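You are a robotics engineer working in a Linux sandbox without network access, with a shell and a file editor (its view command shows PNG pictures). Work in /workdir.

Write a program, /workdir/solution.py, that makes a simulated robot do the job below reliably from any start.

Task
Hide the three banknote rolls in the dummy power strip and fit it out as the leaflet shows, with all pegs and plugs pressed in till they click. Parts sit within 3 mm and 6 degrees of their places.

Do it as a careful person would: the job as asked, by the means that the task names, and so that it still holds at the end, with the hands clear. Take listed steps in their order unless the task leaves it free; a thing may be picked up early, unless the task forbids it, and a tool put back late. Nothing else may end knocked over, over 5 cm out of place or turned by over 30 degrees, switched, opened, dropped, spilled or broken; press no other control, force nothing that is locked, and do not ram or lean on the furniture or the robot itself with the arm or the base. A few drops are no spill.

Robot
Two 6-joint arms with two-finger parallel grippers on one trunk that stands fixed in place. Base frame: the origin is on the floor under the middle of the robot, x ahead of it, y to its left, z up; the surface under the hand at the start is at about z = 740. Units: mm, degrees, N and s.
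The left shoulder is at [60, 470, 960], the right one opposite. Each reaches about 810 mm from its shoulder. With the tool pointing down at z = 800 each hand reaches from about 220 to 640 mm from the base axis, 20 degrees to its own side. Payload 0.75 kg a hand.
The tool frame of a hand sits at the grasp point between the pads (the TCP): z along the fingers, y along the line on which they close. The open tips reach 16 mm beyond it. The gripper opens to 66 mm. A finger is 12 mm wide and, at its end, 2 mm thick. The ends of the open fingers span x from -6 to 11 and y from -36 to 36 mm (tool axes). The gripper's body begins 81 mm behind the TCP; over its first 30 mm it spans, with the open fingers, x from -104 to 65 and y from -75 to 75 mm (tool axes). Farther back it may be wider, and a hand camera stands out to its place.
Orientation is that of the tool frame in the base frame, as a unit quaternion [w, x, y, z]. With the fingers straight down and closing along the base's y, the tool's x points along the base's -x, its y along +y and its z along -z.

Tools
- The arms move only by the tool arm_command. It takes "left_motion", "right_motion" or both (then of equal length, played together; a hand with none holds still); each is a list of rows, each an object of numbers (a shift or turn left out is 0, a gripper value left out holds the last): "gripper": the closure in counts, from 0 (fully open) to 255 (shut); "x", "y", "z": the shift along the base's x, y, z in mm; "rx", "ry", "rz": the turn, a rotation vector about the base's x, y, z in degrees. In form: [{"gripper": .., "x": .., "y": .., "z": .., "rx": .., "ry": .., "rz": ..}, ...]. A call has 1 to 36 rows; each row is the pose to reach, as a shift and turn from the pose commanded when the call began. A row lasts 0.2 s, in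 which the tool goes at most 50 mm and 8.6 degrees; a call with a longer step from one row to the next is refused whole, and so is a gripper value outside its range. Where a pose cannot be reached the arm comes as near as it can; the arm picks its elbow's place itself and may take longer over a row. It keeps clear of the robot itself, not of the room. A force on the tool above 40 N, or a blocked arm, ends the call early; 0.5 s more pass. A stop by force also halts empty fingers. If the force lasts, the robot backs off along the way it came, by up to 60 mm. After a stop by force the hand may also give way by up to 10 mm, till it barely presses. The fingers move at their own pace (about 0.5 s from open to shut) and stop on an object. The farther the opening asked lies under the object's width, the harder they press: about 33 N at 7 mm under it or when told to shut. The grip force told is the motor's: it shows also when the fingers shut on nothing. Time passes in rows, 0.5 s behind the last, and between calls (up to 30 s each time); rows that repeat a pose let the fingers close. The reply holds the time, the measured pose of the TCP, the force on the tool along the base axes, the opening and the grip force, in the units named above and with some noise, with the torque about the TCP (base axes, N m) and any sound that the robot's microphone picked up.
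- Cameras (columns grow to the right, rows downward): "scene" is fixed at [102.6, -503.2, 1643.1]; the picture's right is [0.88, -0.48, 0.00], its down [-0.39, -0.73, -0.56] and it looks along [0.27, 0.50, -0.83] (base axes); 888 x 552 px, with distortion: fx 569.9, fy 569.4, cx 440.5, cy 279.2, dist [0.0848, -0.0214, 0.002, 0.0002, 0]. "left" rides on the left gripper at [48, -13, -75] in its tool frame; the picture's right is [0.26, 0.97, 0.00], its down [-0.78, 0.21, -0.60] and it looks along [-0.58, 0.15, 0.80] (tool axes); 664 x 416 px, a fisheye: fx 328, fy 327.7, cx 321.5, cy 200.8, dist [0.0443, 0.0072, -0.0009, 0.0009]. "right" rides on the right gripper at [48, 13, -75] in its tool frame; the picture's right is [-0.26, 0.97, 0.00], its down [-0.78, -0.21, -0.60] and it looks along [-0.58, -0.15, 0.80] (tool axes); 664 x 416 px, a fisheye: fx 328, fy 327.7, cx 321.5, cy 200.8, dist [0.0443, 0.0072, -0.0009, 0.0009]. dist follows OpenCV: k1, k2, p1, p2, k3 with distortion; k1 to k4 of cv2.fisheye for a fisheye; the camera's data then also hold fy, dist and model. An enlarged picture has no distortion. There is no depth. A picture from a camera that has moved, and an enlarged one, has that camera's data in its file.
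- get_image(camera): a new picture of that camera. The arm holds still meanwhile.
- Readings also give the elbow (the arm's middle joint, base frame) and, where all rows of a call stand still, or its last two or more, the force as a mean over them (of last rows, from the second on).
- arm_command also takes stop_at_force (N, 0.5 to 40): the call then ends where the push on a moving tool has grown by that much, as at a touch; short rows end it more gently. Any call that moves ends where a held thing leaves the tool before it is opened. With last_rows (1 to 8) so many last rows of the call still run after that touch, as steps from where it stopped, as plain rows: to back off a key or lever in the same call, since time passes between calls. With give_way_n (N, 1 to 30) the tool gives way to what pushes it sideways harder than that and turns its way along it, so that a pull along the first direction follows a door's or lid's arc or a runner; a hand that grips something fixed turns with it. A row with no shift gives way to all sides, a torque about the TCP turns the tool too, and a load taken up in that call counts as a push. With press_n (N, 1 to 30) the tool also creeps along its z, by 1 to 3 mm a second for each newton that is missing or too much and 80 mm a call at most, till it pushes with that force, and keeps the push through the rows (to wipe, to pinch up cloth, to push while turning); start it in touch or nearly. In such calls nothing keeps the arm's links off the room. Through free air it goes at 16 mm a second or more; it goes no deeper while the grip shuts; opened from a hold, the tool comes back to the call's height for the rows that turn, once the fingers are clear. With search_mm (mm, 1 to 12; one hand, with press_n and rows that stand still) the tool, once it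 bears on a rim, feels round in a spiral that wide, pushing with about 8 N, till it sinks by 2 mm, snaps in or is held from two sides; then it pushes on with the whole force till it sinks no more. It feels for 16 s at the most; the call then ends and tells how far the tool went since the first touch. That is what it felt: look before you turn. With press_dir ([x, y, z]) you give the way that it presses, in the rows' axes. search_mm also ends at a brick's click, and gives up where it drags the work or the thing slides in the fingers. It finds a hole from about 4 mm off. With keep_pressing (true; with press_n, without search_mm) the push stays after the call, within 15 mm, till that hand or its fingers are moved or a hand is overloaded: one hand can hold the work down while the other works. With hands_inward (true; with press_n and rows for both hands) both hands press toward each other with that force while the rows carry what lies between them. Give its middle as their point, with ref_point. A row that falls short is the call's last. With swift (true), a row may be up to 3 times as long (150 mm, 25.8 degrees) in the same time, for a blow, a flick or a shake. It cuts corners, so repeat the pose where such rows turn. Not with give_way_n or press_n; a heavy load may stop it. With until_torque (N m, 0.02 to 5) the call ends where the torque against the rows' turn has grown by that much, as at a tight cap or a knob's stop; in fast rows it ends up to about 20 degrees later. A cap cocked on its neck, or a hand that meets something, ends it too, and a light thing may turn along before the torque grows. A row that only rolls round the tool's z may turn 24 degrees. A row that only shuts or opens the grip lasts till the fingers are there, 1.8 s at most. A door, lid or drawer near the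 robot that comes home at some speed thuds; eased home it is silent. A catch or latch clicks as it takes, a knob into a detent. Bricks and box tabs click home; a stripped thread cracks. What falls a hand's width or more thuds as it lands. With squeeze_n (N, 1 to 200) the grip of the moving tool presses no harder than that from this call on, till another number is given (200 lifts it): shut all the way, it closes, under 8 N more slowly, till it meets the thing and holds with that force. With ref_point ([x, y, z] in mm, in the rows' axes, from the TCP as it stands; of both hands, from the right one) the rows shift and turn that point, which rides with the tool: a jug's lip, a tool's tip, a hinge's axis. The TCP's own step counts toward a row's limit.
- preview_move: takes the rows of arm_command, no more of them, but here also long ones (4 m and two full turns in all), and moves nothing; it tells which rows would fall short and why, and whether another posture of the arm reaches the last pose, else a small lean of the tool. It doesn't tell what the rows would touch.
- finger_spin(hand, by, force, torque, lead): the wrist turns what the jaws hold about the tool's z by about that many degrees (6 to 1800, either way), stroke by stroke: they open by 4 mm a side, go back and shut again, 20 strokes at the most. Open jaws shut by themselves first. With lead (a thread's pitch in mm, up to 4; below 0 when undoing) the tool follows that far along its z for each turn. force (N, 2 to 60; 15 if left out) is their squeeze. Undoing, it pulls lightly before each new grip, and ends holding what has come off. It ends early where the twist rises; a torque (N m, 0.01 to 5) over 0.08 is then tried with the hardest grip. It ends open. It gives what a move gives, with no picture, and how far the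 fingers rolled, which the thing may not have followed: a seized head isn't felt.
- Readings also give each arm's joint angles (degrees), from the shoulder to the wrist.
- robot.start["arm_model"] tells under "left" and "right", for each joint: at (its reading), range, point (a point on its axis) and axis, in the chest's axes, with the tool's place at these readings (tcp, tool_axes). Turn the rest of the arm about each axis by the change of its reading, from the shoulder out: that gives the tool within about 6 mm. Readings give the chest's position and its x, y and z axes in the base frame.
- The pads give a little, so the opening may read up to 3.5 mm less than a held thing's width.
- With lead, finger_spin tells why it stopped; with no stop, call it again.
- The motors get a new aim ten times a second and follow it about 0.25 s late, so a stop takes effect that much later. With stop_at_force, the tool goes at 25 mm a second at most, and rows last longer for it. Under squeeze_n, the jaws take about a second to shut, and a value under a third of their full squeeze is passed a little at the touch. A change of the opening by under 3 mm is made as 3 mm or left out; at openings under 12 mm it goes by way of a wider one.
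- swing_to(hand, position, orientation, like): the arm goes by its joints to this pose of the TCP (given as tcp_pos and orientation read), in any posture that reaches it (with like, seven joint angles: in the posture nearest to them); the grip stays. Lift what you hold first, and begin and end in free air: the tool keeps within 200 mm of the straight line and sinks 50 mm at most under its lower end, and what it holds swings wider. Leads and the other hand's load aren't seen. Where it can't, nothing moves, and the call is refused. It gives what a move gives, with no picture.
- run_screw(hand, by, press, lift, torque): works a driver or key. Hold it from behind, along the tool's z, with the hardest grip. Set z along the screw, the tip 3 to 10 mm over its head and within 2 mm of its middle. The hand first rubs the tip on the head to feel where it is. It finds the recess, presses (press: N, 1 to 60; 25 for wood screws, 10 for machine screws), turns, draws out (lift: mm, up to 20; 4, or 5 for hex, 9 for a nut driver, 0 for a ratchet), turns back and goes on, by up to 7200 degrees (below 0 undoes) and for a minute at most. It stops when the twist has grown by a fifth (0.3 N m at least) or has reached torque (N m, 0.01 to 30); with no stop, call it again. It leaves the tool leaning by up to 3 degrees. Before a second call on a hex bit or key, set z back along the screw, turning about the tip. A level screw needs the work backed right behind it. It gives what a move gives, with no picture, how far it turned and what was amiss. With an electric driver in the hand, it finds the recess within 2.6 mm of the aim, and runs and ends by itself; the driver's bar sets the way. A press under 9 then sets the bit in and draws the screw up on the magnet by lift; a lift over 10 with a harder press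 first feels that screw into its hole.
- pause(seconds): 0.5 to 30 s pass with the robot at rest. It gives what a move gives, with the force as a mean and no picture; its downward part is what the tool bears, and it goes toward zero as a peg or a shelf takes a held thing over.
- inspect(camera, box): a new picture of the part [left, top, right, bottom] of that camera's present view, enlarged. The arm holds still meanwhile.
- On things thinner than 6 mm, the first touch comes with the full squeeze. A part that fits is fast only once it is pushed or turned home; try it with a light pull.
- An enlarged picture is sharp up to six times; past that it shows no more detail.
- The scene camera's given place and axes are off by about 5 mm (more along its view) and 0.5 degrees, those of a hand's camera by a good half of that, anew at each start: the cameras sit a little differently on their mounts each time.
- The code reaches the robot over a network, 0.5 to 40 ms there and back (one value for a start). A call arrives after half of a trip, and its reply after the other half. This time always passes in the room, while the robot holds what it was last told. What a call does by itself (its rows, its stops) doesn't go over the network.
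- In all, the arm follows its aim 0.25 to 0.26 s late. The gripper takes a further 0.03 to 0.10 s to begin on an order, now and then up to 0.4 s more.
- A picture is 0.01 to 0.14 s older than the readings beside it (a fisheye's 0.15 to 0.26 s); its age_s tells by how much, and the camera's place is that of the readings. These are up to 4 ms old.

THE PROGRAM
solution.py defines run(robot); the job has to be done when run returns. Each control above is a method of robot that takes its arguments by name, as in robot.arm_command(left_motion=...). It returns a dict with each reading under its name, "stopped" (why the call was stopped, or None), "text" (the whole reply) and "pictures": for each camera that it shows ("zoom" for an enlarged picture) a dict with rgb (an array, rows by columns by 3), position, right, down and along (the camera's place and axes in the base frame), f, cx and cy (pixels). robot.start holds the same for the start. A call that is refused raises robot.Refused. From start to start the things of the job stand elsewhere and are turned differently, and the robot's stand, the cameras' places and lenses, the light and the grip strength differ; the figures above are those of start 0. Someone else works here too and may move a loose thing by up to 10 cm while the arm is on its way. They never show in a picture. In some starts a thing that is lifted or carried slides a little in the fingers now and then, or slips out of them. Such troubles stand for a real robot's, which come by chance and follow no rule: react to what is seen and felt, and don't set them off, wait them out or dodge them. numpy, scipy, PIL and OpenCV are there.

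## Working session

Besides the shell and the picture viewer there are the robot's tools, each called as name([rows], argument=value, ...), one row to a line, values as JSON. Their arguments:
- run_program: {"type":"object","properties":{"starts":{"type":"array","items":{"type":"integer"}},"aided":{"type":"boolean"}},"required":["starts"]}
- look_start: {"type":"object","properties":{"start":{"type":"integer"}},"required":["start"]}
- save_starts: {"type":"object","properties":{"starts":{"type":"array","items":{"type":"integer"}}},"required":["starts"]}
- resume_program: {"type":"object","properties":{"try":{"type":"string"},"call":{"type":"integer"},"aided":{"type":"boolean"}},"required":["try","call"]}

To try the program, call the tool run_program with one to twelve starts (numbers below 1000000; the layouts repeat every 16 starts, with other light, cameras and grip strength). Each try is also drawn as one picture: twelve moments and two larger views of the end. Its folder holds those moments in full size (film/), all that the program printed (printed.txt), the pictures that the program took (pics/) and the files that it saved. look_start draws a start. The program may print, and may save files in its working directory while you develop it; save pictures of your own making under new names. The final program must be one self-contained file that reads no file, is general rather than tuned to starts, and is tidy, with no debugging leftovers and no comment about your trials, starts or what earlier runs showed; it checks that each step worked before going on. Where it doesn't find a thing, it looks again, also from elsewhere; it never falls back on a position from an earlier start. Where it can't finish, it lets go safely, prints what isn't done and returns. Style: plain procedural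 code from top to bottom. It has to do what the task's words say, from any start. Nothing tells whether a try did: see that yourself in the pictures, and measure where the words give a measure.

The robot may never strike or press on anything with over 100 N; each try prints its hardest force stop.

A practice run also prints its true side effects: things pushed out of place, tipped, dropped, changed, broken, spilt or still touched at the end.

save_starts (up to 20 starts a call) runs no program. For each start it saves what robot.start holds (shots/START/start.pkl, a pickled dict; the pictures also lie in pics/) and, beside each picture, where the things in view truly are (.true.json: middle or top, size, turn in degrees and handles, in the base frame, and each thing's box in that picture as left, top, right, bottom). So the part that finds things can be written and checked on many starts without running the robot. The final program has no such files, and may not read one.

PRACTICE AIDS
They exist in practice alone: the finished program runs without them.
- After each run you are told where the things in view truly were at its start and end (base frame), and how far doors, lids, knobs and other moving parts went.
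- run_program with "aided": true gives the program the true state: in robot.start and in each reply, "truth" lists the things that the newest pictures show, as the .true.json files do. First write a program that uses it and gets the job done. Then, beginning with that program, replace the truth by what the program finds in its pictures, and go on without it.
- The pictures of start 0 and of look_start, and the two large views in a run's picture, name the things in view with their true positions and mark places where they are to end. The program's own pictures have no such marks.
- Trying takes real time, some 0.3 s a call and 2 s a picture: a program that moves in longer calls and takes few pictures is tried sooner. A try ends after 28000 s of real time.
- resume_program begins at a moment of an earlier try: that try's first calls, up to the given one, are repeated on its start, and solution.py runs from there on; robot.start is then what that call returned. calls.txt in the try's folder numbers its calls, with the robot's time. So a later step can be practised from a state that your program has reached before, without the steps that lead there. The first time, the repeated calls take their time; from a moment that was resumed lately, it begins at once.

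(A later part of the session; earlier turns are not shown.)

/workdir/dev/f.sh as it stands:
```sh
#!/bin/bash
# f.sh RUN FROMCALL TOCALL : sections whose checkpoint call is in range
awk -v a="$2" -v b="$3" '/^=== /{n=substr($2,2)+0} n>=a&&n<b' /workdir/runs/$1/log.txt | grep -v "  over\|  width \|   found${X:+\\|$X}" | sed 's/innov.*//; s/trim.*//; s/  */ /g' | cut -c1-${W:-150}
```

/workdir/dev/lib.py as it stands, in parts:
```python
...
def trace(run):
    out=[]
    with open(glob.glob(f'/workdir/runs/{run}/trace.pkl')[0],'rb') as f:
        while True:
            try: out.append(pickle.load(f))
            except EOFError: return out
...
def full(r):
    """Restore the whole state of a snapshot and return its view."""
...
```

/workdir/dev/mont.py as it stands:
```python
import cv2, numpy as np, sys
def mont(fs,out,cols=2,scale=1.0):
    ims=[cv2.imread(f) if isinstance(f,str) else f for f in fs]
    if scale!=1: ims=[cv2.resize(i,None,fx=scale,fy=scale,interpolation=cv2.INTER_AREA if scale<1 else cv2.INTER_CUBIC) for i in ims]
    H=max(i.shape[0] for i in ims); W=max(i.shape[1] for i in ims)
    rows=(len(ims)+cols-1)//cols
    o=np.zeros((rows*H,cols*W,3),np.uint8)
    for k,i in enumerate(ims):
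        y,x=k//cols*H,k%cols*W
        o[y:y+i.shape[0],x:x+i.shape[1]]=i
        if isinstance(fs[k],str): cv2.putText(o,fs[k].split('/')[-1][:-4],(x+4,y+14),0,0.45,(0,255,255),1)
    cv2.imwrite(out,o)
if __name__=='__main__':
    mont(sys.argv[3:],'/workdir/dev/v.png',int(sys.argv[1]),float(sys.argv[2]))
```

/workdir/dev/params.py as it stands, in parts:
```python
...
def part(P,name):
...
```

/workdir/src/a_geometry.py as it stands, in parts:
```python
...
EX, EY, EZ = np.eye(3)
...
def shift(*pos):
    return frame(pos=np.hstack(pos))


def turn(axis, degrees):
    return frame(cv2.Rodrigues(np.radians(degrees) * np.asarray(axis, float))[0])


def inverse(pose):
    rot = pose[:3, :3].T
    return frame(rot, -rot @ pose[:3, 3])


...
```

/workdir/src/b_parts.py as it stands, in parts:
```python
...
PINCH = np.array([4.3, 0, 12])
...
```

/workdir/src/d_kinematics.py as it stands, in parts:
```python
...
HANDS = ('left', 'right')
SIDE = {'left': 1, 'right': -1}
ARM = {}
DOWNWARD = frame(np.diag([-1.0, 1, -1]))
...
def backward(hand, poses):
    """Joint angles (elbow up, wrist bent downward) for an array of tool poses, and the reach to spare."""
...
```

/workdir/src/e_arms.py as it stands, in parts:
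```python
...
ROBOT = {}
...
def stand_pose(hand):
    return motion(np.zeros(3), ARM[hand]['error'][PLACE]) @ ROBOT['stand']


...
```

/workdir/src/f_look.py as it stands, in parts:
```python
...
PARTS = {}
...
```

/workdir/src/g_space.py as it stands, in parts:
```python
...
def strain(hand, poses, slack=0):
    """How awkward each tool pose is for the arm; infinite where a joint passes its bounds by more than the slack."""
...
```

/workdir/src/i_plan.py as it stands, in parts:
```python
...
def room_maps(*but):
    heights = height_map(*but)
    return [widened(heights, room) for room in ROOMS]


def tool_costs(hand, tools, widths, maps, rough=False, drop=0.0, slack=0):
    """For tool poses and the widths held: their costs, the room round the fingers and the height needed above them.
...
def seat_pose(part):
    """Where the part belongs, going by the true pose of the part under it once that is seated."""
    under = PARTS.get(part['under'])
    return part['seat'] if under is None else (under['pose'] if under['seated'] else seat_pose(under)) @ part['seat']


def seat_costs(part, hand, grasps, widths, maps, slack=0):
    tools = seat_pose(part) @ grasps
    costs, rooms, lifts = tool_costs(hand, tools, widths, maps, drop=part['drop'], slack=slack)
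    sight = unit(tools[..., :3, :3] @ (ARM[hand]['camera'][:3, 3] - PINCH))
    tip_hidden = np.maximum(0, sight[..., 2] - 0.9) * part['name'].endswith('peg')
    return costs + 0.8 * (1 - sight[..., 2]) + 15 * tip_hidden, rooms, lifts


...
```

View /workdir/dev/v2.png

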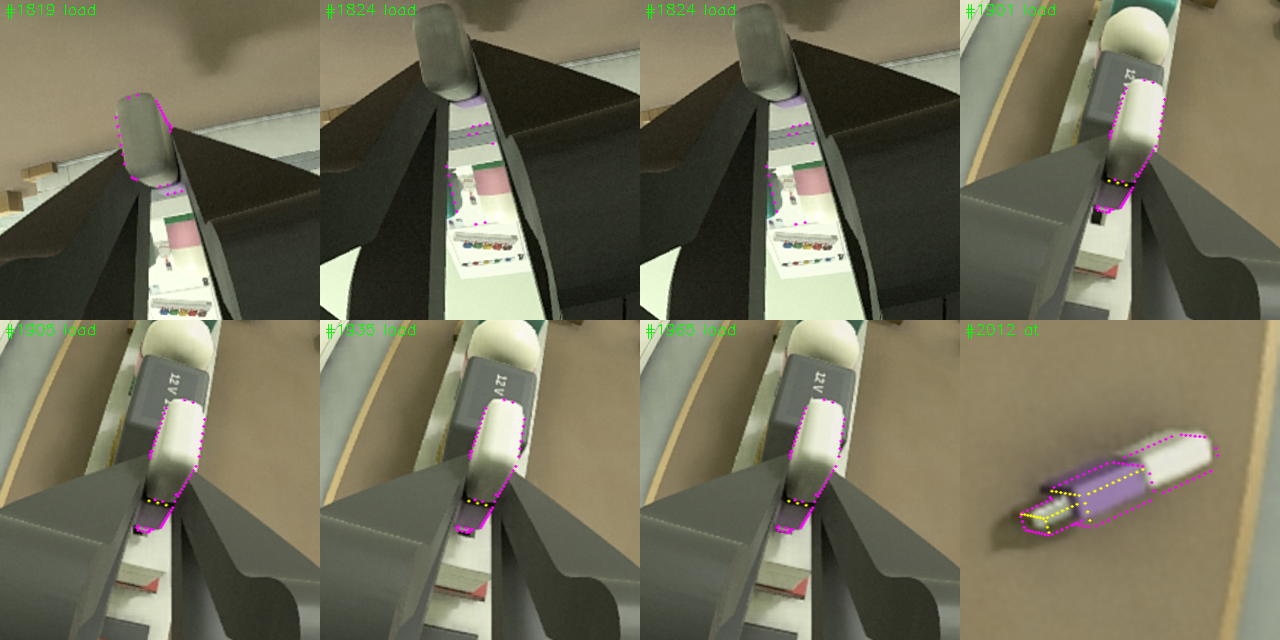

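View /workdir/dev/v.png

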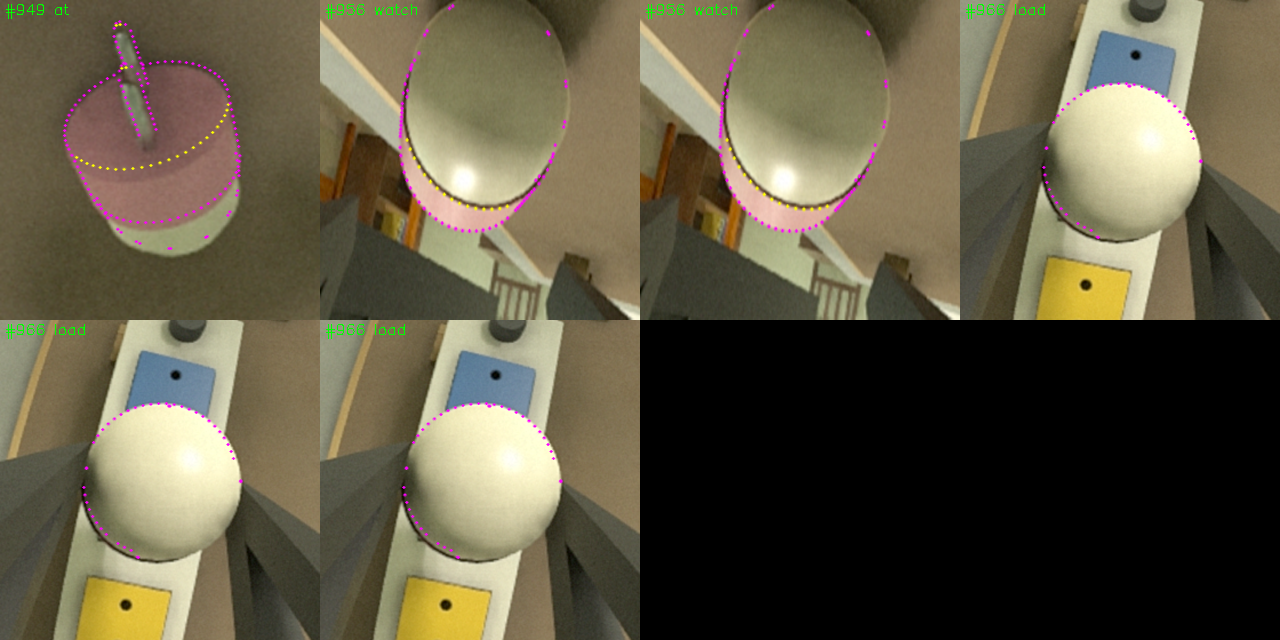

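```bash
cd /workdir && for r in runs/02[2-7]_start*; do awk -v r=$(basename $r) '/^=== /{n=$3 substr($4,1,1); c=$2} / grip /{if($3!=$4 && $4 !~ /\[/){s=$0; sub(/innov.*/,"",s); print r,c,n,s}} /slipped|left the tool/{print r,c,n,substr($0,1,80)}' $r/log.txt; done | grep -v 026_start1 | sed 's/  */ /g' | cut -c1-150; echo; cat runs/027_start*/log.txt | awk '/^=== /{n=$3} / grip /{k=int($3*10); h[n" "k]++} END{for(x in h) print x,h[x]}' | sort | awk '{a[$1]=a[$1]" "$2":"$3} END{for(n in a) print n,a[n]}'
```

```text
026_start0 #652 leftp grip left 0.77 0.86 [-0.5 -0.24 -0.11 1.58 -9.88 2.49] 
026_start0 #770 rightp grip right 0.8 0.93 [ -0.74 0.12 0.18 -0.8 -11.18 -1.42] 
026_start0 #897 leftp grip left 0.49 0.85 [ -1.45 -0.15 0.12 -0.5 -15.12 0.01] 
026_start0 #1141 rightp grip right 0.66 0.79 [ 0.64 0.15 -2.35 0.03 -6.21 0.02] 
027_start0 #1030 adaptorc grip left 0.79 0.97 [-1.96 0.03 1.82 0.06 0.71 -0.01] 
027_start1 #81 roll2 grip left 0.75 0.97 [ 2.98 -0.09 0.91 0.15 1.37 -0.1 ] 
027_start1 #219 yellows grip left 0.51 0.73 [-4.85 -0.11 14.05 -0.34 12.29 0.66] 
027_start1 #827 chargerc grip left 0.75 0.99 [ 1.24 -0.17 2.19 0.61 3.28 0.18] 
027_start1 #827 chargerc grip left 0.71 0.98 [-1.09 -0.07 -1.03 0.25 -3.11 0.07] 
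027_start1 #914 nightl grip left 0.8 0.89 [ 6.28 -0.13 2.06 0.19 16.49 0.14] 
027_start1 #1154 nightl grip right 0.78 0.91 [ 1.27 0.2 -1.57 -0.11 -2.16 -0.19] 
027_start1 #1239 stickc grip right 0.45 0.55 [-0.87 -0.2 -0.32 0.08 -1.55 0.05] 
027_start10 #1186 stickc grip left 0.52 0.6 [ 0.37 -0.2 -0.66 0.62 -0.56 -0.01] 
027_start3 #113 roll3 grip left 0.79 0.89 [ 0.36 0.1 0.51 -0.1 -1.47 0.29] 
027_start3 #184 deckc #203 arm_command stopped in row 5 (left hand): the held thing left the too
027_start3 #184 deckc SETBACK it slipped out of the fingers
027_start3 #339 yellows grip left 0.47 1.03 [ 3.18 -0.4 -8. -2.64 14.67 0.67] 
027_start3 #339 yellows grip left 0.49 1.02 [ 0.85 0.34 1.8 2.41 -3.8 -0.83] 
027_start3 #859 rightp grip right 0.51 0.98 [ 1.73 -0.05 2.64 -0.05 0.93 0.48] 
027_start3 #1157 repellerc grip right 0.74 0.92 [-2.73 -0.53 -0.31 0.11 -5.38 1.41] 
027_start4 #1220 nightl grip right 0.67 0.85 [-0.45 0.23 -0.86 -0.5 -5.79 -0.79] 
027_start4 #1220 nightl grip right 0.7 0.93 [-1.59 0. -0.66 0.03 -5.53 0.07] 
027_start5 #928 chargerc grip right 0.74 0.92 [ 0.67 0.35 -0.88 -3.06 0.45 4.94] 
027_start5 #1017 nightl grip right 0.76 0.97 [-1.33 0.22 -0.8 -0.48 -6.54 -0.57] 
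027_start5 #1017 nightl grip right 0.34 0.96 [ 1.97 0.68 0.55 -1.44 0.67 -1.82] 
027_start5 #1017 nightl grip right 0.8 0.94 [-1.66 -0.4 -0.55 0.58 -6.69 -0.13] 
027_start5 #1804 stickc grip right 0.41 0.79 [-21.39 -0.02 -9.94 0.06 7.07 0.05] 

roll  7:3 8:34 9:79
repeller  7:1 8:8 9:30
switch  10:12 8:1 9:17
left  10:15 7:1 8:6 9:33
night  3:1 5:1 6:1 7:5 8:43 9:58
red  10:11 9:26
yellow  10:23 4:2 5:1 6:3 8:9 9:52
right  10:14 5:1 8:7 9:33
adaptor  10:23 7:1 8:3 9:29
frame  10:19 6:1 7:2 8:11 9:23
deck  10:22 6:3 7:6 8:16 9:13
charger  10:3 5:1 6:2 7:9 8:8 9:41
stick  3:1 4:6 5:8 6:36 7:19 8:4
green  10:17 9:28
blue  10:10 5:2 6:1 8:10 9:39
```

```bash
cd /workdir && cat > dev/att.sh <<'EOF'
#!/bin/bash
cat /workdir/runs/$1_start*/log.txt | awk 'function fl(){if(k>=0)a[n]=a[n]" "k (bad?"!":""); k=-1; bad=0} BEGIN{k=-1} /^=== /{fl(); n=$3 substr($4,1,1)} /   place /{fl()} /   settle /{k=$2+1} /does not go/{bad=1} END{fl(); for(n in a) print n,a[n]}' | sort
EOF
chmod +x dev/att.sh; dev/att.sh 027; awk '/^=== /{n=substr($2,2)+0} n==1876' runs/027_start5/log.txt | grep "settle\|over" | head -48 | sed 's/  */ /g' | tr '\n' ' ' | sed 's/ settle/\nsettle/g; s/over //g'; echo; grep -h "usb" -A8 shots/0/pics/*scene.true.json | head -40 | tr -d ' \n'
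```

```text
adaptorc  1 2 1 1 1 1 1
blues  1 6 1 1 1 3 1 4
chargerc  3 1 1 1 1 1 1
deckc  1 1 1 1 1 1 3
framec  1 1 1 1 1 1 1
greens  9 1 1 1 1 1 1
leftp  1 1 1 1 1 1 1
nightl  1 1 1 1 1 1 9! 9! 9! 9! 9! 9! 1
reds  4 6 1 1 2 1 5
repellerc  1 1 1 1 1 1 1
rightp  1 1 1 1 1 1 1
stickc  7 1 2 1 2 5 9!
switchc  1 1 1 1 4 1 1
yellows  2 1 5 1 2 1 1

settle 0 0.62 [-0. 0.]  [[-1.04 1.06 9.8 ]]  [[0.62 0.18 9.43]]  [[ 0.79 -0.06 9.14]]  [[ 0.97 -0.37 8.74]] 
settle 1 0.14 [-0.12 0.05]  [[-1.59 0.52 10.23]]  [[ 0.06 -0.51 11.21]]  [[ 0.46 -0.48 11.24]]  [[ 0.81 -0.34 9.24]] 
settle 2 0.24 [-0.27 -0.07]  [[-0.14 -0.22 11.89]]  [[-0.48 -0.7 9.92]]  [[ 1.24 -0.92 9.68]]  [[ 1.65 -1.67 9.57]] 
settle 3 0.15 [-0.22 0.19]  [[-1.89 0.29 10.39]]  [[-0.04 -0. 9.38]]  [[ 0.41 -0.42 9.31]]  [[ 0.98 -0.73 9.35]] 
settle 4 0.38 [-0.32 -1.3 ]  [[-1.36 -2.06 10.69]]  [[-0.22 -3.52 10.69]]  [[ 0.25 -3.96 10.68]]  [[ 0.18 -3.91 10.51]] 
settle 5 0.21 [0.14 0.67]  [[-0.08 0.92 11.28]]  [[-0.2 0.65 9.18]]  [[ 0.49 -0.57 9.4 ]]  [[ 0.89 -0.42 9.17]] 
settle 6 0.21 [0.24 0.66]  [[ 0.31 -0.55 12.52]]  [[ 0.39 -0.87 10.41]]  [[ 0.5 -0.48 9.48]]  [[ 0.51 -0.15 9. ]] 
settle 7 0.28 [-0.06 -0.35]  [[-1.37 0.13 10.21]]  [[ 0.09 -0.87 9.67]]  [[ 0.49 -1.04 9.64]]  [[ 0.28 -1.73 9.22]] 
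settle 8 0.21 [0.23 1.2 ]  [[ 0.08 1.24 12.04]]  [[ 0.4 0.55 10.48]]  [[0.39 0.27 9.61]]  [[0.47 0.28 9.52]]  [[0.06 0.28 2.09]]  [[ 1.19 -0.86 2.04]]  [[ 1.95 -1.53 2.11]] 
```

```bash
cd /workdir && g(){ awk -v N="$2" '/^=== /{f=index($0,N)} f' runs/$1/log.txt | grep "settle\|over\|off seat\|  place" | sed 's/  */ /g' | tr '\n' ' ' | sed 's/ settle/\nsettle/g; s/over //g; s/ place/\nplace/g; s/\[\[/[/g; s/\]\]/]/g' | grep -v "^place False" | cut -c1-210; echo; }; g 027_start0 green; g 027_start0 stick;  g 027_start1 blue; g 027_start1 "red s"; g 027_start10 stick; g 027_start10 "red s"
```

```text
 off seat [-215.78 379.76 -35.25 3.18 0.08 10.09] 0 
place True 8 1.15 0.93 
settle 0 0.4 [-0. -0.]  [ 0.1 -0.06 6.82]  [ 0.42 -1. 5.43]  [ 0.81 -1.05 5.64]  [ 0.81 -1.25 5.52] 
settle 1 0.48 [-0.06 -0.19]  [-0.35 -1.22 8.45]  [ 1.93 -1.74 8.86]  [ 2.6 -2.04 8.03]  [ 1.87 -1.99 6.13] 
settle 2 0.81 [0.15 0.33]  [ 0.92 -0.79 8.98]  [ 2.93 -0.33 7.93]  [ 2.95 -0.43 7.35]  [ 3.19 -1.28 6.9 ] 
settle 3 1.09 [-0.2 -0.25]  [ 0.95 -0.72 7.87]  [ 0.62 -0.59 5.31]  [ 0.78 -1.12 5.03]  [ 0.85 -1.13 4.95] 
settle 4 0.93 [ 0.93 -0.33]  [ 1.22 -0.27 6.49]  [ 0.69 -1.05 5.51]  [ 1.09 -1.29 5.63]  [ 1.48 -1.72 5.66] 
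settle 5 0.5 [-0.58 -0.74]  [-0.18 -1.05 6.74]  [-0.19 -0.85 5.16]  [ 0.15 -0.94 5.1 ]  [ 0.25 -0.97 5.01] 
settle 6 0.41 [-0.86 0.11]  [-0.12 -0.67 8.02]  [-0.26 -0.87 5.64]  [ 0.16 -1.3 5.35]  [ 0.21 -1.51 5.2 ] 
settle 7 0.19 [0.45 0.01]  [ 0.78 -0.06 8.13]  [ 1.88 -1.57 6.38]  [ 1.9 -1.93 6.29]  [ 2.05 -1.87 6.18] 
settle 8 0.67 [-0.72 1.53]  [0.19 1.51 8. ]  [0.79 0.43 8.56]  [0.13 0.92 5.09]  [-0.83 0.83 1.76]  [-0.83 0.83 1.76]  [-0.57 0.14 0.09]  [ 0. -0.02 0.01]  [ 0. -0.02 0.01]  off seat [ 0.64 0.34 0.36 1.68 -0.32

 off seat [-172.18 -419.96 -85.97 0.85 1.05 1.42] 0 
place True 8 0.0 0.6 
settle 0 0.2 [-0. 0.]  [-0.23 0.68 12.8 ]  [-0.5 1.18 10.89]  [-0.17 2.46 10.27]  [-0.14 2.28 10.28] 
settle 1 0.33 [0.02 0.03]  [-0.9 0.15 10.04]  [-1.02 0.12 10.03]  [0.44 0.83 9.45]  [0.75 1.29 9. ] 
settle 2 0.28 [-0.12 0.67]  [ 0.13 0.96 12.95]  [-0.01 1.99 11.32]  [ 0.64 2.99 10.78]  [ 0.8 3.18 10.71] 
settle 3 0.39 [-0.74 0.1 ]  [-0.61 0.69 13.26]  [-0.47 0.95 10.31]  [ 0.64 1.36 10.47]  [ 0.8 1.53 10.41] 
settle 4 0.62 [-0.03 0.26]  [ 0.6 0.39 12.39]  [ 1.98 1.07 12.87]  [ 2.36 1.97 12.84]  [ 1.89 1.9 11.15] 
settle 5 0.22 [ 1.54 -0.11]  [ 1.65 0.01 12.62]  [0.71 0.41 9.1 ]  [1.56 0.93 9.6 ]  [1.47 1.66 9.36] 
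settle 6 0.23 [-0.98 -1.28]  [-1.45 -1.76 10.69]  [-0.85 -1.09 8.59]  [-0.65 -0.9 8.62]  [-0.7 -0.31 7.65]  [-0.7 -0.31 7.65]  [0.94 0.86 7.84]  [0.93 1.54 4.99]  [-0.53 -2.76 0.05]  off seat [ 0.32 -0.54 -1.24

 off seat [-134. 433.68 -35.11 0.75 -0.52 -8.91] 0 
place True 8 0.0 0.41 
settle 0 0.32 [ 0. -0.]  [-0.66 -1.17 5.53]  [ 0.06 -0.1 5.69]  [0.47 0.09 5.72]  [0.36 0.28 4.02] 
settle 1 0.18 [ 0.14 -0.18]  [-0.82 -0.95 5.25]  [-0.46 -0.5 4.44]  [0.47 0.41 4.41]  [0.55 0.59 4.19] 
settle 2 0.17 [0.13 0.09]  [-0.61 -1.09 5.29]  [ 0.01 -0.12 5.23]  [0.51 0.65 5.48]  [0.65 0.96 5.48] 
settle 3 0.22 [-0.96 -0.07]  [-1.53 -0.34 6.22]  [-0.57 -0.46 4.86]  [0.14 0.31 5.31]  [0.54 1.31 5.55] 
settle 4 0.13 [-0.44 0.27]  [-0.57 0.12 7.14]  [-0.45 0. 5.14]  [0.39 0.82 5.62]  [0.43 1.12 5.31] 
settle 5 0.24 [-0.85 -0.53]  [-1.32 -1. 5.85]  [-0.54 -0.4 4.92]  [0.06 0.74 5.66]  [-0.94 -0.39 1.93]  [-0.94 -0.39 1.93]  [0.21 0.39 2.08]  [0.23 0.27 1.79]  [0.23 0.27 1.79]  off seat [ 0.87 -0.62 2.22 -0.59

 off seat [-99.23 343.24 -35.25 0.75 -0.46 31.99] 0 
place True 8 0.0 0.3 
settle 0 0.19 [ 0. -0.]  [-0.14 -0.08 5.98]  [ 0.85 -0.89 5.25]  [ 1.1 -1.02 5.06]  [ 0.79 -0.9 4.73] 
settle 1 0.21 [0.25 0.07]  [ 0.93 -0.6 7.82]  [ 0.74 -0.33 5.47]  [ 1.2 -0.74 5.45]  [ 1.33 -1.04 5.52] 
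settle 2 0.22 [0.28 0.44]  [0.38 0.27 6.75]  [ 2.04 -0.86 6.24]  [ 1.26 -0.82 5.23]  [ 1.23 -0.91 5.13] 
settle 3 0.19 [ 0.11 -0.03]  [ 0.14 -0.45 6.97]  [ 1.04 -0.98 5.88]  [ 1. -1.25 5.32]  [ 0.95 -1.2 5.36] 
settle 4 0.39 [1.48 0.5 ]  [1.45 0.61 6.8 ]  [ 1.5 -0.25 6.26]  [ 1.16 -0.91 5.57]  [ 1.33 -1.07 5.33] 
settle 5 0.79 [ 0.65 -0.6 ]  [-0.63 0.76 3.42]  [-0.63 0.76 3.42]  [-0.19 0.15 0.09]  [-0.05 -0.01 -0. ]  [-0.05 -0.01 -0. ]  off seat [ 0.72 -0.26 0.36 -0.17 -0.72 -0.36] 0 

 off seat [-170.57 -419.6 -87.48 0.1 -0.11 -1.54] 0 
place True 8 0.0 0.85 
settle 0 1.18 [0. 0.]  [ 0.2 -0.03 11.36]  [ 0.14 -0.22 9.76]  [ 0.33 -0.43 9.25]  [ 0.86 -0.88 8.51] 
settle 1 0.23 [-0.13 -0.13]  [ 0.18 -1.26 12.84]  [ 0.26 -1.14 10.37]  [ 0.76 -0.67 9.47]  [ 0.37 -0.7 6.93]  [ 0.37 -0.7 6.93]  [ 0.94 -0.85 6.8 ]  [ 1.01 -0.96 6.62]  [-0.92 2.34 0.42]  off seat [-0.05 0.68 -

 off seat [-116.3 350.65 -34.01 2.15 -0.01 -50.56] 0 
place True 8 1.17 0.88 
settle 0 0.15 [0. 0.]  [ 0.3 -0.33 7.74]  [-0.25 0.61 4.01]  [-0.4 -0.1 2.62]  [-0.4 -0.1 2.62]  [ 0.26 -0.46 0.52]  [ 0.14 -0.45 0.61]  [ 0.14 -0.45 0.61]  off seat [ 0.29 -1.84 -0.34 -4.11 -0.44 -0.02] 0  off
```

```bash
cd /workdir && grep "=== " runs/027_start4/log.txt | sed -n 5,12p; X="settle\|grip\|there\|miss\|widths" dev/f.sh 027_start4 280 600; echo; X="settle\|miss\|widths" dev/f.sh 027_start3 184 190 | head -40
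```

```text
=== #260 switch clock 498.3 cpu 62.81
=== #300 yellow socket clock 562.3 cpu 65.19
=== #599 blue socket clock 971.6 cpu 86.67
=== #672 red socket clock 1083.9 cpu 91.44
=== #714 green socket clock 1148.0 cpu 93.96
=== #821 yellow socket clock 1360.8 cpu 116.05
=== #932 frame clock 1551.0 cpu 124.25
=== #993 left peg clock 1648.8 cpu 128.12
=== #300 yellow socket clock 562.3 cpu 65.19
yellow socket 0 562.3
 close yellow socket 0.97 1.0
 off seat [ 80.61 320.83 -36.76 -2.6 -3.79 -25.73] 0
 plan 0.33 8 37 [('left', ([ 0.36, -0.2 , -0.91]))] [ 81.01 320.73 -1.48]
 place False 8 0.0 50.17
yellow socket 1 617.7
 close yellow socket 1.0 1.0
 off seat [-101.38 79.01 -35.22 -0.76 0.43 -29.03] 0
 plan 0.21 8 37 [('left', ([ 0.14, -0.1 , -0.99]))] [-100.99 78.91 0.05]
 place False 8 0.0 50.03
yellow socket 2 665.1
 close yellow socket 0.89 0.97
 off seat [-100.67 161.98 -34.5 2.6 0.88 -28.76] 0
 plan 0.16 8 37 [('left', ([ 0.15, -0.04, -0.99]))] [-100.28 161.89 0.77]
 place False 8 0.0 50.04
yellow socket 3 710.5
 close yellow socket 1.06 0.98
 off seat [-101.13 160.79 -35.24 -0.12 0.11 -29.95] 0
 plan 0.14 8 37 [('left', ([-0., -0., -1.]))] [-100.73 160.7 0.04]
 place False 8 0.0 50.01
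yellow socket 4 755.9
 close yellow socket 1.0 1.0
 off seat [-180.67 219.91 -35.28 -0.02 0.22 -29.9 ] 0
 plan 0.13 8 37 [('left', ([-0., -0., -1.]))] [-180.28 219.81 -0. ]
 place False 8 0.0 50.01
yellow socket 5 799.3
 close yellow socket 0.95 1.0
 off seat [-181.03 220.7 -35.3 0.11 0.36 -30.18] 0
 plan 0.13 8 37 [('left', ([-0.01, 0. , -1. ]))] [-180.63 220.6 -0.02]
 place False 8 0.0 50.01
yellow socket 6 840.2
 close yellow socket 0.96 1.0
 off seat [-181.04 221.01 -35.28 0.2 0.46 -30.61] 0
 plan 0.13 8 37 [('left', ([-0.01, 0. , -1. ]))] [-180.64 220.91 -0.01]
 place False 8 0.0 50.01
yellow socket 7 886.5
 close yellow socket 0.95 1.0
 off seat [-180.23 220.27 -35.44 0.13 0.48 -30.53] 0
 plan 0.13 8 37 [('left', ([-0.01, 0. , -1. ]))] [-179.84 220.17 -0.16]
 place False 8 0.0 50.01
yellow socket 8 931.1
 close yellow socket 1.01 1.0
 off seat [-180.37 220.13 -35.5 0.01 0.12 -30.04] 0
 plan 0.13 8 37 [('left', ([-0., -0., -1.]))] [-179.98 220.04 -0.23]
 place False 8 0.0 50.01
=== #599 blue socket clock 971.6 cpu 86.67
blue socket 0 971.6
 close blue socket 0.91 1.0
 off seat [-19.28 521.61 -37.74 9.3 -2.21 -78.48] 0
 plan 3.24 8 37 [('left', ([ 0.2 , 0.11, -0.97]))] [-18.96 413.51 -2.32]
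 place False 8 0.0 2.98
blue socket 1 1017.6
 close blue socket 0.95 1.0
 off seat [-98.72 188.83 -35.13 -0.14 -1.04 31.31] 0
 plan 1.37 8 37 [('right', ([ 0.51, 0.3 , -0.81]))] [-98.4 80.73 0.3 ]
 place True 8 0.0 0.46
 off seat [-0.79 -0.85 1.23 -2.6 2.18 0.29] 0

=== #184 deck clock 381.5 cpu 52.64
deck 0 381.5
 close deck 1.02 0.65
 off seat [-92.68 0.27 -25.53 0.08 0.21 -0.07] 0
 plan 0 8 58 [('left', ([-0. , -0.42, -0.91])), ('right', ([-0. , 0.42, -0.91]))] [-92.68 0.27 0.17]
 there deck 0.45 0.99
 there deck 0.41 0.98
 there deck 0.43 0.97
 there deck 0.38 0.99
 grip left 1.02 1.02 [ 1.53 -0.39 -2.2 0.38 1.08 -0.03] 
 grip right 0.88 0.88 [-0.23 0.24 0.26 -0.7 -0.18 -0.27] 
 place True 8 0 0
 #203 arm_command stopped in row 5 (left hand): the held thing left the tool; the commanded pose is now the measured one []
 SETBACK it slipped out of the fingers
deck 1 411.5
 close deck 1.03 0.63
 off seat [-89.27 3.1 -25.51 0.1 0.24 -0.16] 0
 plan 0 8 58 [('left', ([-0.01, -0.42, -0.91])), ('right', ([-0. , 0.42, -0.91]))] [-89.27 3.1 0.19]
 there deck 0.45 -0.58
 SETBACK it is not where it was
deck 2 440.5
 close deck 1.05 0.91
 off seat [-114.9 -46.11 -25.61 0.12 0.21 -0.46] 0
 plan 0 8 58 [('left', ([-0.01, -0.42, -0.91])), ('right', ([ 0. , 0.42, -0.91]))] [-114.9 -46.11 0.09]
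 there deck 0.45 1.02
 there deck 0.4 1.0
 there deck 0.43 0.99
 there deck 0.38 0.96
 grip left 0.95 0.95 [ 1.01 -0.01 -1.2 0.65 0.65 0.29] 
 grip right 0.86 0.86 [ 0.14 0. -0.04 -0.45 -0.08 -0.25] 
 place True 8 0 0
 grip left 1.02 1.02 [ 0.31 0.03 -0.52 0.15 0.27 0.09] 
 grip right 0.76 0.76 [-0.1 -0. 0.19 -0.21 -0.1 -0.11] 
 grip left 0.97 0.97 [ 0.54 0.23 -0.98 -0.04 0.46 0.08] 
 grip right 0.75 0.75 [-0.03 0. 0.07 -0.07 -0.03 -0.04] 
 grip left 0.99 0.99 [ 0.34 0.01 -0.64 0.02 0.3 0.02] 
 grip right 0.8 0.8 [ 0.03 0. -0.09 -0.08 0.03 -0.04] 
 there deck 0.45 1.01
 there deck 0.45 0.99
 off seat [ 1.03 -0.43 0.51 -0.04 -0.03 0.13] 0
```

```bash
cd /workdir/dev && cat > t.py <<'EOF'
from lib import *
R=trace('027_start9'); r=[r for r in R if 'deck' in r.get('name','') or r['tag']=='at'][-40]
r=[r for r in R if r['parts']['deck']['pose'] is not None and r['parts']['roll 3']['seated'] and r['parts']['roll 1']['seated']][2]
full(r); part=PARTS['deck']; print(r['call'],part['pose'][:3,3], ROBOT['stand'][:3,3])
maps, height = room_maps(part), part['points'][:, 2].max() - 3.5
for hand in HANDS:
    side=SIDE[hand]; print(hand, ARM[hand]['error'][:6])
    for y in (108,135):
      for yaw in (90,-90):
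        tries=np.array([shift(0, side * y, height) @ turn(EX, side * lean) @ turn(EZ, yaw) @ DOWNWARD @ shift(-PINCH) for lean in range(0,-51,-5)])
        print(y,yaw,'seat',seat_costs(part, hand, tries, np.array(58.0), maps)[0]); print('    strain',strain(hand,seat_pose(part)@tries)); print('    take',tool_costs(hand, part['pose'] @ tries, np.array(58.0), maps, slack=4)[0])
    print(backward(hand,inverse(stand_pose(hand))@seat_pose(part)@tries)[0][::3])
EOF
OMP_NUM_THREADS=1 python t.py
```

```text
159 [-93.1    0.1   -0.45] [-574.8  -104.12 -740.48]
left [ 0.15  3.62 -2.09 -0.06 -0.3  -0.13]
108 90 seat [0.45 0.33 0.28 0.27 0.29 0.32 0.38 0.45 0.54 0.64 1.02]
    strain [0.37 0.27 0.23 0.21 0.2  0.2  0.21 0.21 0.23 0.24 0.26]
    take [0.14 0.14 0.16 0.19 0.22 0.27 0.32 0.38 0.7   inf  inf]
108 -90 seat [0.47 0.38 0.37 0.43 0.5  0.6  0.72 0.86 1.   1.16 1.34]
    strain [0.38 0.25 0.2  0.18 0.18 0.19 0.21 0.22 0.25 0.27 0.3 ]
    take [0.07 0.08 0.12 0.16 0.21 0.27 0.35 0.43 0.51 0.85 1.4 ]
135 90 seat [0.32 0.27 0.24 0.24 0.26 0.3  0.36 0.43 0.52 0.63 0.75]
    strain [0.23 0.2  0.19 0.18 0.18 0.18 0.19 0.2  0.21 0.23 0.25]
    take [0.13 0.14 0.16 0.18 0.22 0.26 0.32 0.38 0.44  inf  inf]
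135 -90 seat [0.29 0.29 0.33 0.4  0.49 0.59 0.71 0.85 0.99 1.15 1.33]
    strain [0.2  0.17 0.16 0.16 0.17 0.18 0.19 0.21 0.24 0.26 0.29]
    take [0.07 0.09 0.12 0.16 0.22 0.28 0.35 0.43 0.51 0.6  0.69]
[[  25.13   56.43   49.73    0.07   74.13  -65.1 ]
 [  19.93   51.62   60.48   15.78   63.92  -76.72]
 [  14.73   50.34   67.26   34.22   59.44  -92.42]
 [  10.02   52.16   70.77   52.7    61.13 -108.62]]
right [-2.41  0.74 -1.99  0.32 -0.04 -0.42]
108 90 seat [inf inf inf inf inf inf inf inf inf inf inf]
    strain [inf inf inf inf inf inf inf inf inf inf inf]
    take [ inf  inf  inf 0.78 0.48 0.4  0.43 0.48 0.56 0.91 1.47]
108 -90 seat [inf inf inf inf inf inf inf inf inf inf inf]
    strain [inf inf inf inf inf inf inf inf inf inf inf]
    take [ inf  inf  inf 0.67 0.48 0.44 0.47 0.51 0.82  inf  inf]
135 90 seat [inf inf inf inf inf inf inf inf inf inf inf]
    strain [inf inf inf inf inf inf inf inf inf inf inf]
    take [ inf  inf 0.52 0.33 0.3  0.32 0.37 0.44 0.53 0.63  inf]
135 -90 seat [inf inf inf inf inf inf inf inf inf inf inf]
    strain [inf inf inf inf inf inf inf inf inf inf inf]
    take [ inf 0.84 0.48 0.36 0.35 0.37 0.41 0.46 0.53  inf  inf]
[[ 39.82  75.96  11.23  -0.22  93.05 129.73]
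 [ 36.06  76.52  11.23  11.93  83.67 125.56]
 [ 32.22  78.47  11.23  25.74  75.04 118.78]
 [ 28.66  69.45  36.13  46.09  59.04  99.34]]
```

```bash
cd /workdir; ls; wc -l src/*; cat dev/mk.sh; cat dev/ed.py
```

```text
__pycache__
dev
old
pics
runs
shots
solution.py
src
start0
   200 src/a_geometry.py
   249 src/b_parts.py
   217 src/c_vision.py
    85 src/d_kinematics.py
   294 src/e_arms.py
   149 src/f_look.py
   142 src/g_space.py
   307 src/h_find.py
   176 src/i_plan.py
   288 src/j_handle.py
   201 src/k_job.py
  2308 total
#!/bin/bash
cd /workdir; cat src/[a-y]_*.py dev/tap.py dev/${2:-e3}.py > solution.py; echo "LAST = '${1:-stick}'" >> solution.py; python -m py_compile solution.py
def sub(f,a,b,n=1):
    f='/workdir/'+f; s=open(f).read(); assert a in s,(f,a); open(f,'w').write(s.replace(a,b) if n==0 else s.replace(a,b,n))
def cut(f,a,b,new):
    f='/workdir/'+f; s=open(f).read(); i=s.index(a); j=s.index(b,i) if b else len(s); open(f,'w').write(s[:i]+new+s[j:])
```

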